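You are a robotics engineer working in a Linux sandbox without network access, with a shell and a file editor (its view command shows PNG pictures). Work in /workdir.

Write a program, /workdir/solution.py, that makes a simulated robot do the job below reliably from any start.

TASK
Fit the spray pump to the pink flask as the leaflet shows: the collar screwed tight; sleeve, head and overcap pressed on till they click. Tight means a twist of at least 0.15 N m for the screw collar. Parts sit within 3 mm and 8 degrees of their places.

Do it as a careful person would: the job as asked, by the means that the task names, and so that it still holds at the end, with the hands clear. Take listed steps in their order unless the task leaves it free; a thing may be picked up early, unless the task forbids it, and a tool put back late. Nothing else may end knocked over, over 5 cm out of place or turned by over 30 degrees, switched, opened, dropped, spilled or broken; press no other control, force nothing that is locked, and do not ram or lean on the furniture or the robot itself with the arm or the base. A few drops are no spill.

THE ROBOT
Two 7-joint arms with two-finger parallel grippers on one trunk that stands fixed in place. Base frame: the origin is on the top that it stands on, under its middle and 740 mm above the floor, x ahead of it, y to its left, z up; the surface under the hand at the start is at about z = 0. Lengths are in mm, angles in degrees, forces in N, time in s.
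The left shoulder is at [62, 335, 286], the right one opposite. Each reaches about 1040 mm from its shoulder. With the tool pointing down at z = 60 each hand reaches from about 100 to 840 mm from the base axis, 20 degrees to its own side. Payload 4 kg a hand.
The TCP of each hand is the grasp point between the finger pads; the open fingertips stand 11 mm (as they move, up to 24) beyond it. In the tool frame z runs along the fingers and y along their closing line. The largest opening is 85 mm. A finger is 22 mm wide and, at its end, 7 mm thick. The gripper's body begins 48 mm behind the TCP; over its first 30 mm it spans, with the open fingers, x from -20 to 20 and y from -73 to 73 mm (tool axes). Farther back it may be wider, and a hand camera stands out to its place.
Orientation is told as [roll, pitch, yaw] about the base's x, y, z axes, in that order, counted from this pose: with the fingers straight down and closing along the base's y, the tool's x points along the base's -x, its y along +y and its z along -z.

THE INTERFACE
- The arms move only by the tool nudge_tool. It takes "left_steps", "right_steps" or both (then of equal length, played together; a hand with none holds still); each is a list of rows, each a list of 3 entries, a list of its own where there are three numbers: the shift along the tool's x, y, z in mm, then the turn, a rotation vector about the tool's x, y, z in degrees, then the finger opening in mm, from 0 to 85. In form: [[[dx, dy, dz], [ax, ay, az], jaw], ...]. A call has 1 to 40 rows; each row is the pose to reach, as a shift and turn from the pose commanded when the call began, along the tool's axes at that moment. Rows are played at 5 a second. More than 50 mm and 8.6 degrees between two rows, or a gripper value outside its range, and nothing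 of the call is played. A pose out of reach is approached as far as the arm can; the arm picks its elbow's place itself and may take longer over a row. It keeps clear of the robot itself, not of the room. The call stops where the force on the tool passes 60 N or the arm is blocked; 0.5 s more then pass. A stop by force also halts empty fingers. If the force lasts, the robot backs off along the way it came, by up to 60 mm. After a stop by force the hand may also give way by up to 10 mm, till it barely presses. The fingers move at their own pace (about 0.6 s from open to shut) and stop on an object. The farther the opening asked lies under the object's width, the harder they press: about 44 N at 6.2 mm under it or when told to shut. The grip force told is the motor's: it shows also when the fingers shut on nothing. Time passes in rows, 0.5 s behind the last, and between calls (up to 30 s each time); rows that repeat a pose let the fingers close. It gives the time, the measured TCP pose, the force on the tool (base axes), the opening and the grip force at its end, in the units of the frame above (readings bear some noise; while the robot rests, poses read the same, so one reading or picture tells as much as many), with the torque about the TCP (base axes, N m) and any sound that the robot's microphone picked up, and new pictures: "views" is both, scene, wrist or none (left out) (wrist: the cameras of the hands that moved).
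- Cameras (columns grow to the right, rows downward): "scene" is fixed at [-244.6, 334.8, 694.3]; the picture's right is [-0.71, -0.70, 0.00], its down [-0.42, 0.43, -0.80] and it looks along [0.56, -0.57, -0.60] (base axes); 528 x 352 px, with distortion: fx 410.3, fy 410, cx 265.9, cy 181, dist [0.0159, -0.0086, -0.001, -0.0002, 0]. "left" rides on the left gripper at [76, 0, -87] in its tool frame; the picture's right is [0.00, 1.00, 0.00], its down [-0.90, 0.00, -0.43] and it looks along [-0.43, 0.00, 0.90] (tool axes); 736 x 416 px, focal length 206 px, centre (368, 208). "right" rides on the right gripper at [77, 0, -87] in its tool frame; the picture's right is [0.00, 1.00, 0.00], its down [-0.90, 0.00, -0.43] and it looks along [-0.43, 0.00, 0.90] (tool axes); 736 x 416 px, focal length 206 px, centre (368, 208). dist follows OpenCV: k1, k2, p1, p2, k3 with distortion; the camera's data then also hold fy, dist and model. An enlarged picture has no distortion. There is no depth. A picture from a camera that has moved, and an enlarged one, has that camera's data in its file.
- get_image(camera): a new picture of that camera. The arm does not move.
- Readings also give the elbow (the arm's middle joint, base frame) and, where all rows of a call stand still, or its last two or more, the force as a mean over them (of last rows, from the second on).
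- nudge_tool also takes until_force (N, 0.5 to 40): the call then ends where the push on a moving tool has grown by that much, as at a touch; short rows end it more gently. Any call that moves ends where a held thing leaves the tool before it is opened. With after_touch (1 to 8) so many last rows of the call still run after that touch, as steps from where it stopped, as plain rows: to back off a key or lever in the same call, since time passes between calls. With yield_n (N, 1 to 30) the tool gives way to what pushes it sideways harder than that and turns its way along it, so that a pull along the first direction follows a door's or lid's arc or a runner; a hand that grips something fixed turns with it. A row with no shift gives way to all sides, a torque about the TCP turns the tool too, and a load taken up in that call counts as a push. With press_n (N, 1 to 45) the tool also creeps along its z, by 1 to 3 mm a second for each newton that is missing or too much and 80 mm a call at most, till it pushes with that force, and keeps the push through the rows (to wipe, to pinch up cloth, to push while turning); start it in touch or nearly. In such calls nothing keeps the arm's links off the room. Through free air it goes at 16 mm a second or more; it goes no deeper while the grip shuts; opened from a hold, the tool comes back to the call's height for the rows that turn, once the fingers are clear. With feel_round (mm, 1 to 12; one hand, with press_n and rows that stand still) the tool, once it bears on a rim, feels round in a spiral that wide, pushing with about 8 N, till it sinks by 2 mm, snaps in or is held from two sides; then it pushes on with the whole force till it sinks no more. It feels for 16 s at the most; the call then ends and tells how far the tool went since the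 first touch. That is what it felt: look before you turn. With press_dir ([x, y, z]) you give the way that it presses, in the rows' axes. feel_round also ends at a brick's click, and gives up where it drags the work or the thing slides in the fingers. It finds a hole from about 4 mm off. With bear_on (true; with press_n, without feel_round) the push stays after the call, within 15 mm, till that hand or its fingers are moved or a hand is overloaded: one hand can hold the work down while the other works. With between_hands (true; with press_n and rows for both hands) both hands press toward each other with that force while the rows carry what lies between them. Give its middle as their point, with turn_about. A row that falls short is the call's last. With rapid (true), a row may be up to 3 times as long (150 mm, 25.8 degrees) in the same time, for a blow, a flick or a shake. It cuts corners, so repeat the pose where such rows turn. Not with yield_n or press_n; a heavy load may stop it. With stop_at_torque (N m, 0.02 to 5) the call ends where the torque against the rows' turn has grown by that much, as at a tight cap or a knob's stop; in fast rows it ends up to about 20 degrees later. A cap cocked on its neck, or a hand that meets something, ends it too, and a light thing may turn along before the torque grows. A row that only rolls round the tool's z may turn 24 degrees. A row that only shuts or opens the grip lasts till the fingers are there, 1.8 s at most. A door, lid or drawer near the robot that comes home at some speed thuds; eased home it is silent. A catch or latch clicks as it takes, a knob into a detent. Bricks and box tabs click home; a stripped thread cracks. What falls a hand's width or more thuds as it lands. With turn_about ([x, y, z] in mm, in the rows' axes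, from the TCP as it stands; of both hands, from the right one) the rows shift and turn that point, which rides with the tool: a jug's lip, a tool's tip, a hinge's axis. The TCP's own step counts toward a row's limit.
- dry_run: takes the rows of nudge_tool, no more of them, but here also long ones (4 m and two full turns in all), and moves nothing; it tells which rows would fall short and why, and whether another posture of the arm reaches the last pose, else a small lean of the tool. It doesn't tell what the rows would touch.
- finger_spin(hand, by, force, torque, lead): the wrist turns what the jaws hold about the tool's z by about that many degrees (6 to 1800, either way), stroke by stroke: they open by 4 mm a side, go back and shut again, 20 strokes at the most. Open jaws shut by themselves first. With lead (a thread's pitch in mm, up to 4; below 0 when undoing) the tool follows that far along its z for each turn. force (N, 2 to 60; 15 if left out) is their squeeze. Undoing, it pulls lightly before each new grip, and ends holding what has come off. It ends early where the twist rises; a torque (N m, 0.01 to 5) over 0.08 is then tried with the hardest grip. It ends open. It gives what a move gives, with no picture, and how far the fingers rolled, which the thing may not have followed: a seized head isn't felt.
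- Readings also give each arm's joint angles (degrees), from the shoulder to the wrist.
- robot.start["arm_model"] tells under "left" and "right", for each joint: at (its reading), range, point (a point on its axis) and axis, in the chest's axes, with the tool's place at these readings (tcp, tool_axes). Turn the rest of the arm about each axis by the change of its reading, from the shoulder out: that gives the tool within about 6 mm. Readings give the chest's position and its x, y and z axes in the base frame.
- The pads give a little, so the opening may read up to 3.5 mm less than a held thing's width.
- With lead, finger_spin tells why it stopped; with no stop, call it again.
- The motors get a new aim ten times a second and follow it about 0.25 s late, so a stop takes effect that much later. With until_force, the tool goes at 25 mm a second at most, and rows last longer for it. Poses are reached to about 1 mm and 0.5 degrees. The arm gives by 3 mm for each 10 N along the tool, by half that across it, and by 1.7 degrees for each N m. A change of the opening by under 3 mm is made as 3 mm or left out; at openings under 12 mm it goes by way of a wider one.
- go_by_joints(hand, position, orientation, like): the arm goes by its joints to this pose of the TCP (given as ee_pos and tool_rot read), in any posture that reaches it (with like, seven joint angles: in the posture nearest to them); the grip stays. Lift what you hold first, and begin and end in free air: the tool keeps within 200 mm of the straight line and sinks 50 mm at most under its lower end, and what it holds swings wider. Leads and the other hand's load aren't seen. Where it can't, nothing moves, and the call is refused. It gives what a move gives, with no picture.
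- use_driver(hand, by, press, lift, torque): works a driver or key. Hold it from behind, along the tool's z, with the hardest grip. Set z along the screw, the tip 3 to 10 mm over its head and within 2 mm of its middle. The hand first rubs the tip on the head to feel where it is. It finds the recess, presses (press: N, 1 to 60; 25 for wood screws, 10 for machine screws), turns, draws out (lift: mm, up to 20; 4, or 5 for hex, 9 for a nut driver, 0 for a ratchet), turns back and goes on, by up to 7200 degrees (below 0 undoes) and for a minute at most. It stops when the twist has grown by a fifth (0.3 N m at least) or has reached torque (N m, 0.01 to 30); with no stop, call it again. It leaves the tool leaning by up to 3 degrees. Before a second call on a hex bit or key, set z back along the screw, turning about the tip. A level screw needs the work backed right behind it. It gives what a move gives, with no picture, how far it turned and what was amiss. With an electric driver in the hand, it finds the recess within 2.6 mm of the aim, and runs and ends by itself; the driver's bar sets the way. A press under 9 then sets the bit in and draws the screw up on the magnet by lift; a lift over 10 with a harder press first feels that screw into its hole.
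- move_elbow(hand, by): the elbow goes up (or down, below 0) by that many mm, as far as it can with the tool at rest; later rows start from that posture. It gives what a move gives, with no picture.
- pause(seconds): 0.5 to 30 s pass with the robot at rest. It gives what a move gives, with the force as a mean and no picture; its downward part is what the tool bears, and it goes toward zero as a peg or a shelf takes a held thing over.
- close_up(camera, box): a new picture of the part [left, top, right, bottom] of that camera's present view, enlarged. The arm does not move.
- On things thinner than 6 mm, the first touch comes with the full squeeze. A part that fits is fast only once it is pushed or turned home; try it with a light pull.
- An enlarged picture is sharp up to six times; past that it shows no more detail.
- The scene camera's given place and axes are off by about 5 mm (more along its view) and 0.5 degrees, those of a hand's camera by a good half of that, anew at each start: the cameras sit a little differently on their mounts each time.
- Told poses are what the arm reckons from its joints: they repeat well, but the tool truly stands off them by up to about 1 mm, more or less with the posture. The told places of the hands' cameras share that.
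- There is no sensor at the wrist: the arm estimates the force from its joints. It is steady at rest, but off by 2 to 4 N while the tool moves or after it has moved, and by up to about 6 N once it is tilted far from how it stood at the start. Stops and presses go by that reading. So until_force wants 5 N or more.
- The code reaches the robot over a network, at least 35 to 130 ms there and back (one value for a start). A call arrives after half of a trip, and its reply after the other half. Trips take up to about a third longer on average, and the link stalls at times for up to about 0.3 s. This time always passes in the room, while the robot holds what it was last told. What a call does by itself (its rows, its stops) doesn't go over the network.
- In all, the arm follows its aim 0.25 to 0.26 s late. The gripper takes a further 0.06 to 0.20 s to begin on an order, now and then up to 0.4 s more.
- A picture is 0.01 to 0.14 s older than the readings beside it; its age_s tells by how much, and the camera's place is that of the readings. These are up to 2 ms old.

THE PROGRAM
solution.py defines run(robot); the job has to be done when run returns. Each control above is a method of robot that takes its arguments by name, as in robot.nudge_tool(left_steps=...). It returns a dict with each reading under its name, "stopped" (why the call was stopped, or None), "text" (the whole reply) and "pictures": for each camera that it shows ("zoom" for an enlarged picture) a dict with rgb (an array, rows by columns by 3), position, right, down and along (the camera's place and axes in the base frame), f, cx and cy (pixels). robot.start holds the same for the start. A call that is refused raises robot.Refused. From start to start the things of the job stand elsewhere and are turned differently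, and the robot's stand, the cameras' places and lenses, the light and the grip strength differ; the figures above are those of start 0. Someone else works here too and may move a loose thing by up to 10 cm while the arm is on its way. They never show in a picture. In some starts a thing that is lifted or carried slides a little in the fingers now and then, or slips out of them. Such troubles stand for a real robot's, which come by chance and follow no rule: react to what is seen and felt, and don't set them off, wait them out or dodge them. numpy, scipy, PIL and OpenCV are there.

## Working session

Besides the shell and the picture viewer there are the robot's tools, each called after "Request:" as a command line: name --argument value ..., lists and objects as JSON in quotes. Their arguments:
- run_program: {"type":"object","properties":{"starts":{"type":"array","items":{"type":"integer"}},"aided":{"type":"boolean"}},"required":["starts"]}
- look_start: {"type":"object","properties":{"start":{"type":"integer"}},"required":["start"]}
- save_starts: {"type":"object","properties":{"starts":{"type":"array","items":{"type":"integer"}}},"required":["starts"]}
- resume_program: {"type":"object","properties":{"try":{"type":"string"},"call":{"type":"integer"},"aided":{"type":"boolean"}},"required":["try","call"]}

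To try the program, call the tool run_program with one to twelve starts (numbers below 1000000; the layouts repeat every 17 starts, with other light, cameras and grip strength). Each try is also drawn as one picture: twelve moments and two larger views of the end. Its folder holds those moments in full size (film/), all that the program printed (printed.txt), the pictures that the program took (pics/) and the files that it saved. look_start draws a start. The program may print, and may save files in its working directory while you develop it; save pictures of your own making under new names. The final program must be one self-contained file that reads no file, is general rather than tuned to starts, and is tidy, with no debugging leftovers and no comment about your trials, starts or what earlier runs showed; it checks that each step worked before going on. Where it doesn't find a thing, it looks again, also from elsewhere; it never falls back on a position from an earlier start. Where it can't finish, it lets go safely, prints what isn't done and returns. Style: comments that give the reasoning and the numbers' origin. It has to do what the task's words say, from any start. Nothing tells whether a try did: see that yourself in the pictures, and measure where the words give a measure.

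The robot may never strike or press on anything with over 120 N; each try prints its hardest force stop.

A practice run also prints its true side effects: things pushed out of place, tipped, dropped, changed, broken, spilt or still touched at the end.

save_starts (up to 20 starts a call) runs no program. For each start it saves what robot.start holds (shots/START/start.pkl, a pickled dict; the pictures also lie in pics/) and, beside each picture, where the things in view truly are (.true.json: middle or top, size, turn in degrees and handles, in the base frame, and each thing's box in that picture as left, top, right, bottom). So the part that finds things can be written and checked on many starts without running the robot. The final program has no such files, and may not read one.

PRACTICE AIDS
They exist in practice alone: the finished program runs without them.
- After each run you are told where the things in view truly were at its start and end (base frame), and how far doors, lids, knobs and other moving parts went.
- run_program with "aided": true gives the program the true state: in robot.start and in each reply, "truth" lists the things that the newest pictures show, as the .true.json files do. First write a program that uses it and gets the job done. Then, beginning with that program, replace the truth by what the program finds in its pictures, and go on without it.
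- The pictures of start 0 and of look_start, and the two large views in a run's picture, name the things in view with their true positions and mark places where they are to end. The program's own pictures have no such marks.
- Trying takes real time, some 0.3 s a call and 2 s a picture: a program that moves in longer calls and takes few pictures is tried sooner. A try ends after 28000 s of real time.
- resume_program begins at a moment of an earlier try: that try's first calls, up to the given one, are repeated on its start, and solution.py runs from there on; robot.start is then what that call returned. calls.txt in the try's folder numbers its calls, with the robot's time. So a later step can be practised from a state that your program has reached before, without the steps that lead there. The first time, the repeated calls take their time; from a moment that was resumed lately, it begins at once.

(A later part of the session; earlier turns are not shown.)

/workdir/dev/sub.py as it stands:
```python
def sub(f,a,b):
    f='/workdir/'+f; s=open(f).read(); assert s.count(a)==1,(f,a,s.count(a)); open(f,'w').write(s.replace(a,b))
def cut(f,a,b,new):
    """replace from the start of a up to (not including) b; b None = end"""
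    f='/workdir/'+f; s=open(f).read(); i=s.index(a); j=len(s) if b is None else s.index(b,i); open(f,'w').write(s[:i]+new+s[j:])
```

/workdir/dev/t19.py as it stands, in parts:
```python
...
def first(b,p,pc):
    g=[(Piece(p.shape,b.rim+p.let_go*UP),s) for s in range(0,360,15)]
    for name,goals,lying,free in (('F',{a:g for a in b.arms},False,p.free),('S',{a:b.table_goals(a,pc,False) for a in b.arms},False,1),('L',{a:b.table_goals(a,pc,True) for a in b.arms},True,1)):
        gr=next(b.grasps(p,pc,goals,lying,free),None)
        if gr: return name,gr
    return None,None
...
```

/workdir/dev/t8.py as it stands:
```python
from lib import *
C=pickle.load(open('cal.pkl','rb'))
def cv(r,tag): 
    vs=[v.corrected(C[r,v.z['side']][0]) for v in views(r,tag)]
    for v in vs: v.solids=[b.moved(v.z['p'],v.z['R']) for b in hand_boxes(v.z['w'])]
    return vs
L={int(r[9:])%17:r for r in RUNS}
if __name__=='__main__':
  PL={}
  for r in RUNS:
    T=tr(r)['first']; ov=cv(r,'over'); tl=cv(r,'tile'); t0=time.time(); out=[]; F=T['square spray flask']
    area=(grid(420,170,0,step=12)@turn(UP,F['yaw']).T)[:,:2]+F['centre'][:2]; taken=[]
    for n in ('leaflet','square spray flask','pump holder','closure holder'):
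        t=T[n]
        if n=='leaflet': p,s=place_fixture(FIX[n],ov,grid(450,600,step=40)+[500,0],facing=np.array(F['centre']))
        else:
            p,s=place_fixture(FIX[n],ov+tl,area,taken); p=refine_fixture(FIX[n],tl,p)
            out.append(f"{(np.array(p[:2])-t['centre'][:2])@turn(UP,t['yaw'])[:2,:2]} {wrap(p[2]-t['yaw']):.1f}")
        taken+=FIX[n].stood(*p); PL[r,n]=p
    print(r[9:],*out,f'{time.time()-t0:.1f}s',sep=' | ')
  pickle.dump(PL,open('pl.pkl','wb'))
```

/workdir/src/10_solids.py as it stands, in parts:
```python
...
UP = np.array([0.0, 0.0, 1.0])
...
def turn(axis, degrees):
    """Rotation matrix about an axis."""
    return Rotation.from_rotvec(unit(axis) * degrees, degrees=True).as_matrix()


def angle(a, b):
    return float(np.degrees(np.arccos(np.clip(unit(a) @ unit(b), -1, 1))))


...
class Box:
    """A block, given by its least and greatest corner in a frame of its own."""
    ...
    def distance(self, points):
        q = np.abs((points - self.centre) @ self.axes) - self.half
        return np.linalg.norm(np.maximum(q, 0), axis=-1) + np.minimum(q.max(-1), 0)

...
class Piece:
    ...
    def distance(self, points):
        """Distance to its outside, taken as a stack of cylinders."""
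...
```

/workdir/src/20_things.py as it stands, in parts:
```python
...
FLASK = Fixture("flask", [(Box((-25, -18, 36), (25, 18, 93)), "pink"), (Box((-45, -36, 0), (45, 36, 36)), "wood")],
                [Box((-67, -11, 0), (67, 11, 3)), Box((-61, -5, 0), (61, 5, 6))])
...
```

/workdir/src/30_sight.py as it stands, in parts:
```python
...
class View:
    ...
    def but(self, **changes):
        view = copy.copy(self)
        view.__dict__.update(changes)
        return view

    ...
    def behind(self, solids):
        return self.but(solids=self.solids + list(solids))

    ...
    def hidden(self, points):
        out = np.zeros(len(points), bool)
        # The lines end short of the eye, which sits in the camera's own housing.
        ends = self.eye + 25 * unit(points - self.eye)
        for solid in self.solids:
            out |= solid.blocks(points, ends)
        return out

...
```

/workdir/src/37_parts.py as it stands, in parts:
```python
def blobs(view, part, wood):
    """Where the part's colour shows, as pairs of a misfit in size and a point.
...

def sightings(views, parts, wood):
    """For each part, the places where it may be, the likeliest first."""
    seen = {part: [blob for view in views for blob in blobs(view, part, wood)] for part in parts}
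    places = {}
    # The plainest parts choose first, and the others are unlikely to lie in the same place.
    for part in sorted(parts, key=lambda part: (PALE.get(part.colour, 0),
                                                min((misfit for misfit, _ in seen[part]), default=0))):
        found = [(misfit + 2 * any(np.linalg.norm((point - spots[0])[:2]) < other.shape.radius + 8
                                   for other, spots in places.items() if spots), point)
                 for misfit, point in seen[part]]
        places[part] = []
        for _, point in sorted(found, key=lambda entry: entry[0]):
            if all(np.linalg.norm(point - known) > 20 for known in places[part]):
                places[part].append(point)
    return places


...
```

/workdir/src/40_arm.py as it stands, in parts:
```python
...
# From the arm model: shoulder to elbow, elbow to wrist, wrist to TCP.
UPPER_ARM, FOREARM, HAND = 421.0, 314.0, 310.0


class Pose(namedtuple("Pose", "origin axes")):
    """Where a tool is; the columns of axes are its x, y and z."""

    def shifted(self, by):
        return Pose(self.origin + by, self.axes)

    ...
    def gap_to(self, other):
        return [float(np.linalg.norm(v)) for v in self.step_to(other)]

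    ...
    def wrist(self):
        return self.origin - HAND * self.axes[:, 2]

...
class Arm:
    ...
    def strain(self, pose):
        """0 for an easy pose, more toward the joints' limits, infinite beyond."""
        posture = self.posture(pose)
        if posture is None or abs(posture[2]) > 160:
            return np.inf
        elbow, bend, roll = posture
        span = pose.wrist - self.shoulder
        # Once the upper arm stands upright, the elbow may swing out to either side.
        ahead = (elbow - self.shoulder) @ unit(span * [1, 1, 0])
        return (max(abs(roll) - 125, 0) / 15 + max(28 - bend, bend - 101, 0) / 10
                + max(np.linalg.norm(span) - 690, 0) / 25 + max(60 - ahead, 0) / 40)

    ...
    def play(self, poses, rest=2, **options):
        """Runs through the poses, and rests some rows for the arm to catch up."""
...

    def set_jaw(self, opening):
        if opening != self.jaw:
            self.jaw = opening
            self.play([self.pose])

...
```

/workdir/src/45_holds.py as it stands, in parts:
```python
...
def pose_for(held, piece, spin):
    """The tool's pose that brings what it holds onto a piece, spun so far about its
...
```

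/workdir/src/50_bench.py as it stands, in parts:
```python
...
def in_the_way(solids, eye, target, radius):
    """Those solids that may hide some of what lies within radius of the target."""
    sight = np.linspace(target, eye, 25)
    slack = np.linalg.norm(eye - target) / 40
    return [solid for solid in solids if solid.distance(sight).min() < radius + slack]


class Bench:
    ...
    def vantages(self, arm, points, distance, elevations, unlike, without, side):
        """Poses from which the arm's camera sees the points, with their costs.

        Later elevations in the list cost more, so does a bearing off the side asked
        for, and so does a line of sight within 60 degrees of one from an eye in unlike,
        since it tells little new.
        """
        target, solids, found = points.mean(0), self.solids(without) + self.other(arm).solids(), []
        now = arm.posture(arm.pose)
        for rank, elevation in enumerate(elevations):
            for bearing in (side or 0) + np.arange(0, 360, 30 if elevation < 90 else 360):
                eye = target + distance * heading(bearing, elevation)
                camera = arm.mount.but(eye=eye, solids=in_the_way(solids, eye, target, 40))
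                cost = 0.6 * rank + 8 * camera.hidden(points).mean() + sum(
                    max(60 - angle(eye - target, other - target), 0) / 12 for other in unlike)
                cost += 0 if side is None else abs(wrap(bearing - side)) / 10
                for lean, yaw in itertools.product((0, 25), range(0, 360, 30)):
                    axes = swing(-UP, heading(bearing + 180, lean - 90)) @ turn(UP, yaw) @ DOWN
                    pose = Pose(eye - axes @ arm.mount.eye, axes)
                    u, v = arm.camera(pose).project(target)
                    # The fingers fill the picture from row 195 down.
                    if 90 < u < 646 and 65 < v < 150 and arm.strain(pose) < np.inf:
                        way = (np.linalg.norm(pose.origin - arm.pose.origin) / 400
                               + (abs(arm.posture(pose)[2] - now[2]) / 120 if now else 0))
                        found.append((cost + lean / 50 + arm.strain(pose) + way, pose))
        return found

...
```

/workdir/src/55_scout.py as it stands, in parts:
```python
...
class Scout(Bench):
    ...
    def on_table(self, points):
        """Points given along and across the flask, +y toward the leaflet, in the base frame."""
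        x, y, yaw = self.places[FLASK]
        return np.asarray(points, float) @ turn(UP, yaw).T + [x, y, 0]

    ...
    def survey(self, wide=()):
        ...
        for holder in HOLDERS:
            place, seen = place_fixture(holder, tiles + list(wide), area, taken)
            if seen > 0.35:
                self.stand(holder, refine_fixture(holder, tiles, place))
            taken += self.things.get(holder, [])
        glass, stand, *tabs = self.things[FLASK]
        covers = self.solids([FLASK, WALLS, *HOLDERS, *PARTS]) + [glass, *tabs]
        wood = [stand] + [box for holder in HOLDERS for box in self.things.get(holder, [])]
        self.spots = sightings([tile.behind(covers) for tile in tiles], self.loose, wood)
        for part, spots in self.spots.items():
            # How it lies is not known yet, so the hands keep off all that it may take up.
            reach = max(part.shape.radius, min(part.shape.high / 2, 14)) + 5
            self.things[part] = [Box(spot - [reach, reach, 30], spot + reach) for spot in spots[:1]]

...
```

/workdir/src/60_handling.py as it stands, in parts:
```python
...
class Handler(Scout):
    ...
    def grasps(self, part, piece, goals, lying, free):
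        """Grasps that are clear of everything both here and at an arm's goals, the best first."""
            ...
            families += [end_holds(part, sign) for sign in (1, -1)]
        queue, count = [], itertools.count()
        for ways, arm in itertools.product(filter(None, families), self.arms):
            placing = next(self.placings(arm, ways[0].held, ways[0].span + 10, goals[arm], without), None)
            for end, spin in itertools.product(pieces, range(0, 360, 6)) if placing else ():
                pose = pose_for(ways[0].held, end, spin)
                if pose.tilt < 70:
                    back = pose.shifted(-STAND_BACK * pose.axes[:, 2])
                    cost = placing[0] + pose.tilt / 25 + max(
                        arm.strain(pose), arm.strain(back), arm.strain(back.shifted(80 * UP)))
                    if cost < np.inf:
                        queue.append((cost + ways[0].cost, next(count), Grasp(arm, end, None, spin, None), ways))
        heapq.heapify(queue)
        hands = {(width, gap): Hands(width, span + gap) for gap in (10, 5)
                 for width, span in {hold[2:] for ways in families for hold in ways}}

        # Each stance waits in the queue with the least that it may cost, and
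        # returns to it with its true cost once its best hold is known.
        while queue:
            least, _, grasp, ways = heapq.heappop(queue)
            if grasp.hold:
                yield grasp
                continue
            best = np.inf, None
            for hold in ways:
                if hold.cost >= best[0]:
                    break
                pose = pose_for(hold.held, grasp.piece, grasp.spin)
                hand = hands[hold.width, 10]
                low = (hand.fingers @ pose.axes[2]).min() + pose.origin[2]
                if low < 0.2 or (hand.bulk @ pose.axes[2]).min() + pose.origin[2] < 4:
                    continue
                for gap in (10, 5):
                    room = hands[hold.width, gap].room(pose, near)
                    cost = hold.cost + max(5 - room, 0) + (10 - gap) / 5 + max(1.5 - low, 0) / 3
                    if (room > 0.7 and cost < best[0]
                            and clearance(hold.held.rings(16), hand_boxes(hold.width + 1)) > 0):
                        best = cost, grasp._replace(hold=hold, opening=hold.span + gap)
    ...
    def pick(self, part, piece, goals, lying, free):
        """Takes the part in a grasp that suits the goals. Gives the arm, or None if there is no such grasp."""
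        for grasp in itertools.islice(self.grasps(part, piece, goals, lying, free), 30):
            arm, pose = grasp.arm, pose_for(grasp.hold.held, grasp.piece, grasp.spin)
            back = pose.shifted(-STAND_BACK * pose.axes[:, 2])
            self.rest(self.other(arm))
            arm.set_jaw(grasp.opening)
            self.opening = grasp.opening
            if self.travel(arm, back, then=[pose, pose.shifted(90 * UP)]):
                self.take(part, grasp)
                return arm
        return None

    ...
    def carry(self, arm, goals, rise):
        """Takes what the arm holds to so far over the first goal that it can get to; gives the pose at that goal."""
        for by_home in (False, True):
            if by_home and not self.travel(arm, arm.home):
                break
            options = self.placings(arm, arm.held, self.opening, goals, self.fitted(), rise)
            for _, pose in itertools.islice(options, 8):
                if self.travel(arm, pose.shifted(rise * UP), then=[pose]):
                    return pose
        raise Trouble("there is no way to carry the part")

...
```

```bash
cd /workdir; cat runs/017_start15/log.txt | cut -c1-200 | awk '$1>=937' | head -70; ls runs/018_start15; cat runs/018_start15/log.txt | cut -c1-200 | tail -40
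```

```text
        sleeve[426. -33.  12.] seal[432. 383.   6.] piston[342. 235.  23.] overcap[ 264. -262.   19.] collar[441. 154.  12.] head[ 354. -265.    7.] pump body[293. 363.  92.] spring[436. 238.   4.]  c
  937 [618]    colour 0.68 support 0.74
  937 [618] inspect sleeve -> <[349.57 100.41  94.74] ax[ 0. -0.  1.]>    T[350.0, 100.0, 106.0] tilt0 z[95.0, 117.0] 
  937 [618] install sleeve -> None    T[350.0, 100.0, 106.0] tilt0 z[95.0, 117.0] cpu5
  948 [626] recognise -> [A(76 0.73 <[ 353.83 -264.12   -0.07] ax[ 0. -0.  1.]>) A(53 0.59 <[ 353.84 -264.12   12.88] ax[-0.  0. -1.]>)]    T[354.0, -264.0, 7.0] tilt0 z[0.0, 14.0] 
  948 [626]    colour 0.78 support 0.73
  948 [626] examine head [ 353.9  -264.64    7.  ] [0] -> <[ 353.83 -264.12    0.  ] ax[ 0. -0.  1.]>    T[354.0, -264.0, 7.0] tilt0 z[0.0, 14.0] 
  954 [630]    ! dry_run left hand would fall short: row 25, 26, 27, 28 (row 25: joint 7 at its end (1 is at the shoulder); short by 3.0 mm and 34.0 degrees; another posture of the arm reaches the las
  960 [633] sharpen left head <[ 353.83 -264.12    0.  ] ax[ 0. -0.  1.]> -> <[ 352.88 -263.39    0.  ] ax[ 0. -0.  1.]>    T[354.0, -264.0, 7.0] tilt0 z[0.0, 14.0] 
  977 [644] take head G(left held<[ 0.    0.   26.47] ax[ 0.  0. -1.]> spin90 open23) -> None w12.8 ([ 352.2 -263.6   63.8] t0.2 y180)   T[354.0, -264.0, 44.0] tilt0 z[37.0, 51.0] 
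  981 [646] carry left [24] 17.00 -> ([348.63 100.54 154.2 ] t0.2 y-150)   
  992 [655] fit_in_hand -> [<[349.4  102.22 144.34] ax[ 0. -0.  1.]> 0.58 [ 0.12 -0.18 -0.34]]    T[350.0, 102.0, 151.0] tilt0 z[144.0, 158.0] 
  992 [655] align left head -> ([348.98  99.   153.32] t0.2 y-150) now([349.  100.7 171. ] t0.4 y-150) held<[-1.2   0.93 26.66] ax[ 0.  0. -1.]>   T[350.0, 102.0, 151.0] tilt0 z[144.0, 158.0] 
 1003 [664] slip left head -> 0.20    T[351.0, 100.0, 140.0] tilt0 z[133.0, 147.0] 
 1005 [665]       [349.2  98.7 156.7] F[-0.3  0.7  7. ]
 1005 [665] insert left head ([348.98  99.   153.32] t0.2 y-150) -> False at[349.2  98.7 156.7] F[-0.3  0.7  7. ]   T[351.0, 100.0, 137.0] tilt1 z[130.0, 144.0] 
 1017 [675] fit_in_hand -> [<[348.98 101.36 139.68] ax[0.01 0.   1.  ]> 0.57 [-0.21  0.37 -0.48]]    T[350.0, 101.0, 147.0] tilt0 z[140.0, 154.0] 
 1017 [675] align left head -> ([348.58  98.68 153.53] t0.2 y-150) now([348.5  99.3 166.7] t0.6 y-150) held<[-1.74  1.44 27.01] ax[ 0.  0. -1.]>   T[350.0, 101.0, 147.0] tilt0 z[140.0, 154.0] 
 1025 [681] slip left head -> 0.40    T[351.0, 100.0, 140.0] tilt0 z[133.0, 147.0] 
 1026 [682]       [349.1  98.3 156.8] F[0.5 1.8 7.8]
 1026 [682] insert left head ([348.58  98.68 153.53] t0.2 y-150) -> False at[349.1  98.3 156.8] F[0.5 1.8 7.8]   T[351.0, 99.0, 137.0] tilt0 z[130.0, 144.0] 
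 1038 [692] fit_in_hand -> [<[348.5  100.89 139.73] ax[ 0.01 -0.    1.  ]> 0.55 [-0.34 -0.68 -0.67]]    T[349.0, 100.0, 147.0] tilt0 z[140.0, 154.0] 
 1038 [692] align left head -> ([348.1   98.9  153.29] t0.0 y-150) now([347.9  99.6 166.7] t0.6 y-150) held<[-1.35  0.63 26.97] ax[-0.  0. -1.]>   T[349.0, 100.0, 147.0] tilt0 z[140.0, 154.0] 
 1048 [700] slip left head -> 0.20    T[350.0, 100.0, 140.0] tilt0 z[133.0, 147.0] 
 1050 [701]       [349.7  98.4 156.6] F[0.1 0.7 7.8]
 1050 [701] insert left head ([348.1   98.9  153.29] t0.0 y-150) -> False at[349.7  98.4 156.6] F[0.1 0.7 7.8]   T[352.0, 99.0, 137.0] tilt1 z[130.0, 144.0] 
 1061 [711] fit_in_hand -> [<[347.21 100.91 140.16] ax[ 0.01 -0.    1.  ]> 0.60 [-0.11  0.3  -0.2 ]]    T[348.0, 100.0, 147.0] tilt0 z[140.0, 154.0] 
 1061 [711] align left head -> ([348.23  99.04 153.74] t0.0 y-150) now([346.8  99.5 167.1] t0.4 y-150) held<[-1.25  0.92 26.94] ax[ 0. -0. -1.]>   T[348.0, 100.0, 147.0] tilt0 z[140.0, 154.0] 
 1070 [718] slip left head -> 0.20    T[350.0, 100.0, 140.0] tilt0 z[133.0, 147.0] 
 1072 [719]       [348.8  98.6 156.9] F[0.5 0.6 7.4]
 1072 [719] insert left head ([348.23  99.04 153.74] t0.0 y-150) -> False at[348.8  98.6 156.9] F[0.5 0.6 7.4]   T[351.0, 100.0, 137.0] tilt0 z[130.0, 144.0] 
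 1084 [729] fit_in_hand -> [<[347.68 100.81 140.82] ax[0.11 0.07 0.99]> 0.56 [ 0.31  0.11 -0.4 ]]    T[350.0, 100.0, 148.0] tilt1 z[141.0, 155.0] 
 1084 [729] align left head -> ([346.12  97.63 153.37] t7.8 y-150) now([347.7  99.7 167.9] t0.3 y-150) held<[-0.4   1.01 27.08] ax[-0.14 -0.   -0.99]>   T[350.0, 100.0, 148.0] tilt1 z[141.0, 155.0] 
 1087 [730] PRINT Trying again, as the head does not go on.
 1091 [733] carry left [18] 45 -> ([196.29 -52.74  26.77] t7.8 y-150)   
 1096 [736]    ! nudge_tool stopped in row 3 (left hand): the force on the tool changed by as much as was asked; the commanded pose now lies on the row's line, as far along as the tool got
 1100 [738] set_down left head [18] -> None    T[201.0, -51.0, 7.0] tilt0 z[0.0, 14.0] 
 1107 [741] rehome left -> None   
 1107 [741] withdraw head -> None    T[201.0, -51.0, 7.0] tilt0 z[0.0, 14.0] 
 1114 [747] recognise -> [A(81 0.74 <[201.14 -50.96   0.12] ax[0. 0. 1.]>) A(57 0.60 <[201.14 -50.96  13.1 ] ax[-0. -0. -1.]>)]    T[201.0, -51.0, 7.0] tilt0 z[0.0, 14.0] 
 1114 [747]    colour 0.79 support 0.74
 1114 [747] examine head [199.18 -51.08   7.39] [0] -> <[201.14 -50.96   0.  ] ax[0. 0. 1.]>    T[201.0, -51.0, 7.0] tilt0 z[0.0, 14.0] 
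 1121 [750]    ! dry_run left hand would fall short: row 25, 26, 27, 28, 29 (row 25: the arm would meet the robot's body; short by 1.0 mm and 17.0 degrees; another posture of the arm reaches the last 
 1121 [751]    ! dry_run left hand would fall short: row 25, 26, 27, 28 (row 25: the arm would meet the robot's body; short by 1.0 mm and 20.0 degrees; another posture of the arm reaches the last pose
 1121 [752]    ! dry_run left hand would fall short: row 24, 25, 26, 27 (row 24: the arm would meet the robot's body; short by 2.0 mm and 24.0 degrees; another posture of the arm reaches the last pose
 1127 [755] sharpen left head <[201.14 -50.96   0.  ] ax[0. 0. 1.]> -> <[200.43 -49.93   0.  ] ax[0. 0. 1.]>    T[201.0, -51.0, 7.0] tilt0 z[0.0, 14.0] 
 1144 [766] take head G(left held<[ 0.    0.   26.47] ax[ 0.  0. -1.]> spin96 open23) -> None w12.8 ([200.4 -50.8  63.2] t0.2 y-174)   T[201.0, -51.0, 44.0] tilt0 z[37.0, 51.0] 
 1147 [768] carry left [24] 17.00 -> ([349.76 100.31 152.9 ] t0.1 y-150)   
 1157 [777] fit_in_hand -> [<[348.87 100.56 144.81] ax[0.08 0.05 1.  ]> 0.47 [-0.28 -0.03 -0.36]]    T[350.0, 101.0, 151.0] tilt0 z[144.0, 158.0] 
 1157 [777] align left head -> ([347.93  99.58 152.22] t5.4 y-150) now([350.  100.8 170.4] t0.1 y-150) held<[ 1.14  0.36 25.59] ax[-0.09 -0.   -1.  ]>   T[350.0, 101.0, 151.0] tilt0 z[144.0, 158.0] 
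 1170 [787] fit_in_hand -> [<[349.4  100.47 143.3 ] ax[-0.02 -0.01  1.  ]> 0.47 [ 0.34 -0.1  -0.27]]    T[350.0, 101.0, 150.0] tilt5 z[142.0, 158.0] 
 1170 [787] align left head -> ([348.52  99.89 152.06] t3.9 y-150) now([348.1  99.6 168.6] t5.5 y-150) held<[ 0.87  0.11 25.33] ax[-0.07  0.   -1.  ]>   T[350.0, 101.0, 150.0] tilt5 z[142.0, 158.0] 
 1178 [793] slip left head -> 0.60    T[350.0, 100.0, 140.0] tilt4 z[132.0, 147.0] 
 1180 [794]       [349.3  99.1 155.4] F[0.6 0.3 8.4]
 1180 [794] insert left head ([348.52  99.89 152.06] t3.9 y-150) -> False at[349.3  99.1 155.4] F[0.6 0.3 8.4]   T[351.0, 100.0, 137.0] tilt4 z[129.0, 144.0] 
 1192 [804] fit_in_hand -> [<[348.2  102.42 140.05] ax[-0.05 -0.03  1.  ]> 0.59 [-0.09  0.43 -0.21]]    T[349.0, 101.0, 147.0] tilt4 z[139.0, 154.0] 
 1192 [804] align left head -> ([349.85  99.8  152.47] t0.6 y-150) now([347.6 100.7 165.7] t3.9 y-150) held<[ 0.37  1.28 25.68] ax[-0.01 -0.   -1.  ]>   T[349.0, 101.0, 147.0] tilt4 z[139.0, 154.0] 
 1206 [814] fit_in_hand -> [<[349.36 100.45 143.7 ] ax[-0. -0.  1.]> 0.62 [ 0.43 -0.12 -0.37]]    T[350.0, 100.0, 151.0] tilt0 z[144.0, 158.0] 
 1206 [814] align left head -> ([350.04 100.11 152.63] t0.4 y-150) now([349.8  99.8 169.7] t0.5 y-150) held<[ 0.28  0.83 26.  ] ax[-0.01 -0.   -1.  ]>   T[350.0, 100.0, 151.0] tilt0 z[144.0, 158.0] 
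 1216 [822] slip left head -> 0.20    T[350.0, 100.0, 140.0] tilt0 z[133.0, 148.0] 
 1218 [823]       [351.4  98.5 155.5] F[0.6 1.  6.7]
 1218 [823] insert left head ([350.04 100.11 152.63] t0.4 y-150) -> False at[351.4  98.5 155.5] F[0.6 1.  6.7]   T[352.0, 99.0, 137.0] tilt0 z[130.0, 144.0] 
 1229 [833] fit_in_hand -> [<[347.86 101.72 139.76] ax[0. 0. 1.]> 0.60 [-0.37 -0.38 -0.49]]    T[349.0, 101.0, 147.0] tilt0 z[140.0, 154.0] 
 1229 [833] align left head -> ([349.65  99.62 152.54] t0.4 y-150) now([348.4 101.1 165.8] t0.3 y-150) held<[ 0.21  0.94 26.03] ax[-0.01 -0.   -1.  ]>   T[349.0, 101.0, 147.0] tilt0 z[140.0, 154.0] 
 1232 [834] PRINT Trying again, as the head does not go on.
 1237 [837] carry left [18] 45 -> ([199.96 -49.24  26.04] t0.4 y-50)   
 1243 [840]    ! nudge_tool stopped in row 4 (left hand): the force on the tool changed by as much as was asked; the commanded pose now lies on the row's line, as far along as the tool got
 1246 [842] set_down left head [18] -> None    T[200.0, -49.0, 7.0] tilt0 z[0.0, 14.0] 
 1250 [844] withdraw head -> None    T[200.0, -49.0, 7.0] tilt0 z[0.0, 14.0] 
 1258 [850] recognise -> [A(81 0.74 <[200.   -49.38   0.11] ax[-0.  0.  1.]>) A(56 0.59 <[200.   -49.38  13.07] ax[ 0. -0. -1.]>)]    T[200.0, -49.0, 7.0] tilt0 z[0.0, 14.0] 
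calls.txt
film
film.png
log.txt
pics
printed.txt
solution.py
 [-1.5 -1.5 -1.5 -1.5]] F [ 0.1 -0.8 -0.1]
   35 [22] z1.8 
 [[  1.2   1.4   1.2   1.2   1.1   1.4   1.    1.3   1.1   1.3   1.5   1.6]
 [  0.3   0.3   0.    0.1   0.3   0.1  -0.1   0.1   0.1   0.2   0.2   0.2]
 [ -3.1  -5.2  -6.6  -9.  -10.1 -12.3 -14.5 -15.7 -17.5 -19.2 -21.4 -23.3]] F [-0.8 -0.2 -0.2]
   44 [30] z1.8 rest 
 [[  1.2   1.5   1.6   1.4   1.2   0.5   0.7   1. ]
 [  0.2   0.1   0.    0.1   0.1  -0.2  -0.2  -0.2]
 [-24.4 -26.5 -28.6 -30.6 -31.6 -33.8 -35.9 -37.4]] F [-0.1 -0.3 -0.1]
   56 [35] legs 
 [[  1.5   1.3   0.7   0.9   1. ]
 [ -0.4  -0.2  -0.1  -0.1  -0.5]
 [-48.9 -59.9 -71.5 -82.2 -93.6]] F [-0.7 -0.5  1. ]
   59 [37] up 
 [[  1.    0.6]
 [ -0.2  -0.3]
 [-53.  -13.2]] F [ 0.  -0.6 -0.6]
   75 [53] x.3 
 [[  1.9   1.5   1.5   1.5   1.    1.    1.    1.    1.    1.    1.    1.6
    1.6   1.6   1.6   1.7]
 [  0.    1.    1.    1.    1.9   1.8   1.8   1.8   1.8   1.8   1.8   0.7
    0.8   0.8   0.8   0. ]
 [-13.5 -13.7 -13.7 -13.7 -13.5 -13.5 -13.5 -13.5 -13.5 -13.5 -13.5 -13.6
  -13.6 -13.6 -13.6 -13.5]] F [ 0.5 -0.6  0.1]
   90 [69] y.3 
 [[  1.7   1.7   1.7   2.8   2.7   2.7   2.7   4.    3.9   2.7   2.8   2.8
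    1.8   1.8   1.8   1.9]
 [  0.1   0.1   0.1   0.3   0.3   0.3   0.3  -0.3  -0.3   0.4   0.4   0.4
    0.    0.    0.    0. ]
 [-13.6 -13.6 -13.6 -13.7 -13.7 -13.7 -13.7 -14.  -13.9 -13.6 -13.6 -13.6
  -13.8 -13.9 -13.8 -13.8]] F [ 0.5 -0.3 -0.5]
  102 [81] z.5 
 [[  1.8   1.2   1.2   1.3   1.3   1.2   1.2   1.4   1.4   1.3   1.3   1.6]
 [  0.   -0.2  -0.2  -0.3  -0.3  -0.2  -0.2  -0.4  -0.4  -0.6  -0.5  -0.4]
 [-13.8 -14.3 -14.4 -15.5 -15.4 -16.5 -16.4 -17.6 -17.5 -18.8 -18.7 -19.8]] F [-0.7 -0.5 -1.3]
  111 [91] z4 
 [[  1.4   1.6   1.4   1.1   1.4   1.4   0.6   0.7   0.8   0.8]
 [ -0.1   0.   -0.2  -0.4  -0.1   0.1  -0.3  -0.1  -0.3  -0.2]
 [-23.  -27.5 -31.3 -35.4 -39.8 -42.9 -47.5 -51.8 -55.6 -59.9]] F [-0.4 -0.9  0.8]
  111 [91] END cpu 0.43376332
```

```bash
cd /workdir; cat runs/017_start4/log.txt | cut -c1-210 | sed -n 4,30p
```

```text
   60 [34] calibrate left -> None [-0.28 -0.31 -2.15  0.27 -0.03  0.36] rim[299.84  -1.07 108.  ]  
   85 [54] calibrate right -> None [-1.19  0.2  -0.37  0.19 -0.16  0.09] rim[300.22   0.01 108.  ]  
   94 [57] rehome right -> None   
  122 [83] survey [4] -> None flask[299.75  -1.59 269.95] walls[297.94  -0.93 269.44] leaflet[541.3  107.38 265.77] pump holder[225.2  233.21 285.62] closure holder[ 290.87 -219.99  270.  ]
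        overcap[ 359. -152.   19.] seal[370. 265.   6.] piston[242. 166.  23.] sleeve[ 236. -296.   12.] collar[218.  78.  12.] head[340.  53.   7.] pump body[204. 304.  92.] spring[328. 291.   4.]  cpu7
  138 [91] recognise -> [A(149 0.79 <[369.73 265.92   0.05] ax[0. 0. 1.]>) A(56 0.45 <[369.76 265.92   9.47] ax[-0. -0. -1.]>)]    T[370.0, 267.0, 5.0] tilt0 z[0.0, 10.0] 
  138 [91]    colour 0.77 support 0.79
  138 [91] examine seal [369.73 264.86   6.  ] [0] -> <[369.73 265.92   0.  ] ax[0. 0. 1.]>    T[370.0, 267.0, 5.0] tilt0 z[0.0, 10.0] 
  145 [94] pick NONE seal False 4.5
  145 [94] pick NONE seal False 1
  156 [97] sharpen right seal <[369.73 265.92   0.  ] ax[0. 0. 1.]> -> <[370.17 266.77   0.  ] ax[ 0. -0.  1.]>    T[370.0, 267.0, 5.0] tilt0 z[0.0, 10.0] 
  167 [104] take seal G(right held<[-7.73  0.   26.43] ax[ 0.71  0.   -0.71]> spin24 open32) -> None w21.6 ([374.9 254.9  61.3] t45.1 y114)   T[370.0, 267.0, 41.0] tilt0 z[36.0, 47.0] 
  167 [105]    ! dry_run right hand would fall short: row 16, 17, 22, 23 (row 16: joint 6, 7 at its end (1 is at the shoulder); short by 2.0 mm and 15.0 degrees; another posture of the arm reaches the last pose
  167 [106]    ! dry_run right hand would fall short: row 16, 17, 18, 19, 20, 21, 22 (row 16: joint 6, 7 at its end (1 is at the shoulder); short by 3.0 mm and 23.0 degrees; another posture of the arm reaches t
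  167 [107]    ! dry_run right hand would fall short: row 16, 17, 18, 19, 20, 21 (row 16: joint 6, 7 at its end (1 is at the shoulder); short by 4.0 mm and 31.0 degrees; another posture of the arm reaches the l
  177 [110] carry right [36] 45 -> ([ 459.03 -288.64   24.4 ] t44.9 y-60)   
  187 [115] set_down right seal [36] -> None    T[440.0, -258.0, 5.0] tilt0 z[0.0, 10.0] 
  193 [121] recognise -> [A(127 0.74 <[ 439.95 -257.91    0.12] ax[-0.  0.  1.]>) A(26 0.37 <[ 439.95 -257.99    9.46] ax[ 0. -0. -1.]>)]    T[440.0, -258.0, 5.0] tilt0 z[0.0, 10.0] 
  193 [121]    colour 0.81 support 0.74
  193 [121] examine seal [ 449.31 -272.43   11.46] [0] -> <[ 439.95 -257.91    0.  ] ax[-0.  0.  1.]>    T[440.0, -258.0, 5.0] tilt0 z[0.0, 10.0] 
  199 [124] sharpen right seal <[ 439.95 -257.91    0.  ] ax[-0.  0.  1.]> -> <[ 440.25 -257.83    0.  ] ax[-0.  0.  1.]>    T[440.0, -258.0, 5.0] tilt0 z[0.0, 10.0] 
  215 [135] take seal G(right held<[ 0.    0.   28.69] ax[ 0.  0. -1.]> spin0 open32) -> None w21.6 ([ 439.8 -258.    66.2] t0.2 y90)   T[440.0, -258.0, 42.0] tilt0 z[37.0, 47.0] 
  218 [137] carry right [24] 15.50 -> ([299.77   0.34 133.8 ] t0.2 y90)   
  227 [146] fit_in_hand -> [<[300.33  -0.74 120.25] ax[-0.    0.01  1.  ]> 0.68 [-0.17 -0.64 -0.59]]    T[300.0, 0.0, 126.0] tilt0 z[121.0, 131.0] 
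  227 [146] align right seal -> ([300.04  -0.19 133.46] t0.7 y90) now([300.2   0.1 149.8] t0.2 y90) held<[-0.79  0.02 29.55] ax[ 0.01 -0.   -1.  ]>   T[300.0, 0.0, 126.0] tilt0 z[121.0, 131.0] 
  235 [152] slip right seal -> 0.00    T[300.0, 0.0, 114.0] tilt1 z[109.0, 119.0] 
  236 [153]       [300.1   0.1 135.9] F[-0.3 -1.   6.1]
```

```bash
cd /workdir; sed -n 88,98p runs/017_start4/calls.txt | cut -c1-250; cat dev/t19.py; cat dev/v2.py; cat dev/v4.py
```

```text
88 134.7 s close_up
89 135.0 s dry_run
90 138.1 s nudge_tool
91 138.2 s close_up
92 140.1 s dry_run
93 143.8 s nudge_tool
94 145.4 s nudge_tool
95 151.1 s dry_run
96 155.9 s nudge_tool
97 156.0 s close_up
98 157.6 s nudge_tool
from t8 import *
PL=pickle.load(open('pl.pkl','rb')); RR=pickle.load(open('rec.pkl','rb'))
class R:
    def __init__(s,l): s.start=pickle.load(open(f'/workdir/shots/{l}/start.pkl','rb'))
def bench(l):
    r=L[l]; T=tr(r)['first']; b=Handler(R(l))
    for n,f in FIX.items(): b.stand(f,np.array(T[n]['centre'][:2]+[T[n]['yaw']]))
    b.stand(WALLS,b.places[FLASK]); b.rim=np.append(b.places[FLASK][:2],RIM); b.things[NECK]=[Piece(NECK,b.rim)]
    P={}
    for n,p in NAMES.items():
        pc=Piece(p.shape,*RR[r][n]); t=tr(r)['last'][n]
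        if l==7 and p is SLEEVE: pc=Piece(p.shape,T[n]['centre'][:2]+[0.])
        else: pc=pc.shifted(np.array(t['centre'])-pc.at(p.shape.high/2) if (l,p)!=(6,HEAD) else 0)
        z=pc.rings(24)[:,2].min(); lv=np.array([0,8,12,16]); pc=pc.shifted(UP*(lv-z)[np.argmin(abs(lv-z))])
        P[p]=pc; b.things[p]=[pc]
    return b,P
def first(b,p,pc):
    g=[(Piece(p.shape,b.rim+p.let_go*UP),s) for s in range(0,360,15)]
    for name,goals,lying,free in (('F',{a:g for a in b.arms},False,p.free),('S',{a:b.table_goals(a,pc,False) for a in b.arms},False,1),('L',{a:b.table_goals(a,pc,True) for a in b.arms},True,1)):
        gr=next(b.grasps(p,pc,goals,lying,free),None)
        if gr: return name,gr
    return None,None
def job(l):
    b,P=bench(l); out=[]
    for p in PARTS:
        t0=time.time(); name,g=first(b,p,P[p])
        if g:
            pose=pose_for(g.hold.held,g.piece,g.spin); h=g.hold.held; lean=np.degrees(np.arctan2(h.axis[0],-h.axis[2]))
            room=Hands(g.hold.width,g.opening).room(pose,b.solids([p])); low=pose.place(hand_points(g.hold.width))[:,2].min()
            if l==1 or name!='F' or abs(lean)>1 or room<5 or g.hold.cost>1 or pose.tilt>2: out.append(f"{p.name} {name}{g.arm.side[0]} a{lean:.0f} t{pose.tilt:.0f} c{g.hold.cost:.1f} x{h.centre[0]:.1f} room{room:.1f} low{low:.1f} {time.time()-t0:.0f}s")
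        else: out.append(p.name+f' NONE {time.time()-t0:.0f}s')
        b.loose.remove(p); b.things[p]=[Piece(p.shape,b.rim+p.seat*UP)]
    return l,out
if __name__=='__main__':
    from multiprocessing import Pool
    with Pool(2) as Q:
        for l,out in Q.imap(job,range(17)): print(l,*out,sep=' | ')
from lib import *
def panel(run,pat,size=300):
    ims=[]
    for n,(part,vs,held,tool,st) in kept(run,pat):
        piece,sh,off=fit_in_hand(part,vs,held,tool,st)[:3]
        for v in vs:
            mid=held.centre; k=size/(v.scale(mid)*30)
            p=for_fitting(part,v,mid)
            im=over(p,[held],k); im=over(p,[piece],k,im,(0,0,255))
            ims.append(label(crop(v,im,mid,size,k),f'{n[:4]} {sh:.2f} {off}'))
    return ims
if __name__=='__main__': show(sum((panel(*a.split(':')) for a in sys.argv[1:]),[]),3)
from lib import *
K=kept('017_start15','03[23]3_fit*')+kept('017_start15','*seen_spring')
ims=[]
for n,k in K:
    vs,held=k[1],k[2]
    for v in vs[:2]:
        best=[]
        for hand in (1,-1):
            pc=Piece(Coil(3.05,18,hand*2.17,.65),held.foot,UP if n[:4]=='0323' else held.axis if n[:4]!='0333' else unit([0.02,-.07,1])*[-1,-1,1])
            pc,s=search([v],pc,grid(3,3,0,step=.1)@v.axes.T,.12)
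            pc=nudged(pc,refine(lambda x:[(v,nudged(pc,x))],[1,1,1,4,4],reaches=(.4,.3,.3,.2)))
            best.append((support([v],pc)[0],hand,pc,s))
        su,hand,pc,s=max(best,key=lambda e:e[0])
        kk=400/(v.scale(held.centre)*24); im=bgr(v,kk)
        for p in Trace(v,pc,.5).points: cv2.circle(im,tuple(int(x) for x in np.rint((v.project(p)+.5)*kk-.5)),1,(0,0,255),-1)
        ims.append(label(crop(v,im,held.centre,400,kk),f'{hand} {best[0][0]:.2f} {best[1][0]:.2f} s{s:.1f} {pc.axis}'))
show(ims,3)
```

```bash
cd /workdir/dev; cat > e1.py <<'EOF'
from sub import *
# ---- arm
sub('src/40_arm.py','''UPPER_ARM, FOREARM, HAND = 421.0, 314.0, 310.0
''','''UPPER_ARM, FOREARM, HAND = 421.0, 314.0, 310.0
# The arm gives by 3 mm for each 10 N along the tool.
STIFFNESS = 10 / 3
# A push fit takes 45 N at most, and the robot stops at 60.
FIRM = 50.0
''')
sub('src/40_arm.py','''        return (max(abs(roll) - 125, 0) / 15 + max(28''','''        return (abs(roll) / 300 + max(abs(roll) - 120, 0) / 15 + max(28''')
sub('src/40_arm.py','''    def set_jaw(self, opening):''','''    def push(self, goal, enough):
        """Presses down toward a pose, 8 N more at a time, till it is there or till
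        enough(force) says so. Then it eases off, so that the arm won't spring."""
        free, borne = self.force, 0.0
        for _ in range(40):
            way = goal.origin - self.pose.origin
            if way[2] > -0.4 or borne > FIRM or enough(borne):
                break
            # The joints move in jumps of about a millimetre, so it steers by halves.
            step = [*way[:2] / 2, -min(8 / STIFFNESS, 0.6 - way[2], (FIRM + 1.5 - borne) / STIFFNESS)]
            if self.play([Pose(self.pose.origin + step, goal.axes)], rest=1)["stopped"]:
                break
            borne = (self.force - free)[2]
        if borne > 4:
            self.play([self.pose.shifted(borne / STIFFNESS * UP)], rest=1)

    def set_jaw(self, opening):''')
# ---- bench: later looks must differ
sub('src/50_bench.py','''                camera = arm.mount.but(eye=eye, solids=in_the_way(solids, eye, target, 40))
                cost = 0.6 * rank + 8 * camera.hidden(points).mean() + sum(
                    max(60 - angle(eye - target, other - target), 0) / 12 for other in unlike)
''','''                apart = np.array([angle(eye - target, other - target) for other in unlike])
                if (apart < 20).any():
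                    continue
                camera = arm.mount.but(eye=eye, solids=in_the_way(solids, eye, target, 40))
                cost = 0.6 * rank + 8 * camera.hidden(points).mean() + np.maximum(60 - apart, 0).sum() / 12
''')
# ---- handling
sub('src/60_handling.py','''        # returns to it with its true cost once its best hold is known.
        while queue:
            least, _, grasp, ways = heapq.heappop(queue)
            if grasp.hold:
                yield grasp
                continue
''','''        # returns to it with its true cost once its best hold is known.
        offered = {arm: [] for arm in self.arms}
        while queue:
            least, _, grasp, ways = heapq.heappop(queue)
            # Whoever asks for more could not get to those before, nor will to their like.
            stance, before = pose_for(ways[0].held, grasp.piece, grasp.spin), offered[grasp.arm]
            if len(before) == 15 or any(stance.gap_to(other)[1] < 14 for other in before):
                continue
            if grasp.hold:
                before.append(stance)
                yield grasp
                continue
''')
sub('src/60_handling.py','''        for grasp in itertools.islice(self.grasps(part, piece, goals, lying, free), 30):''','''        for grasp in self.grasps(part, piece, goals, lying, free):''')
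sub('src/60_handling.py','''                    cost = placing[0] + pose.tilt / 25 + max(
''','''                    # Far over on the other side, the other arm is in the way.
                    across = max(-arm.outward * pose.wrist[1] - 120, 0) / 50
                    cost = placing[0] + across + pose.tilt / 25 + max(
''')
sub('src/60_handling.py','itertools.islice(options, 8)','itertools.islice(options, 24)')
# ---- scout: only the table counts, and parts may lie on the neck
sub('src/55_scout.py','''        self.spots = sightings([tile.behind(covers) for tile in tiles], self.loose, wood)
''','''        table = Box((-740, -415, -1), (740, 415, 200), self.on_table([0, 0, 0]), turn(UP, self.places[FLASK][2]))
        self.spots = sightings([tile.behind(covers) for tile in tiles], self.loose, wood, table)
''')
sub('src/37_parts.py','''def sightings(views, parts, wood):
    """For each part, the places where it may be, the likeliest first."""
    seen = {part: [blob for view in views for blob in blobs(view, part, wood)] for part in parts}
''','''def sightings(views, parts, wood, within):
    """For each part, the places within a box where it may be, the likeliest first."""
    seen = {part: [(misfit, point) for view in views for misfit, point in blobs(view, part, wood)
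                   if within.distance(point) < 0] for part in parts}
''')
EOF
python3 e1.py; cd ..
```

```text
(no output)
```

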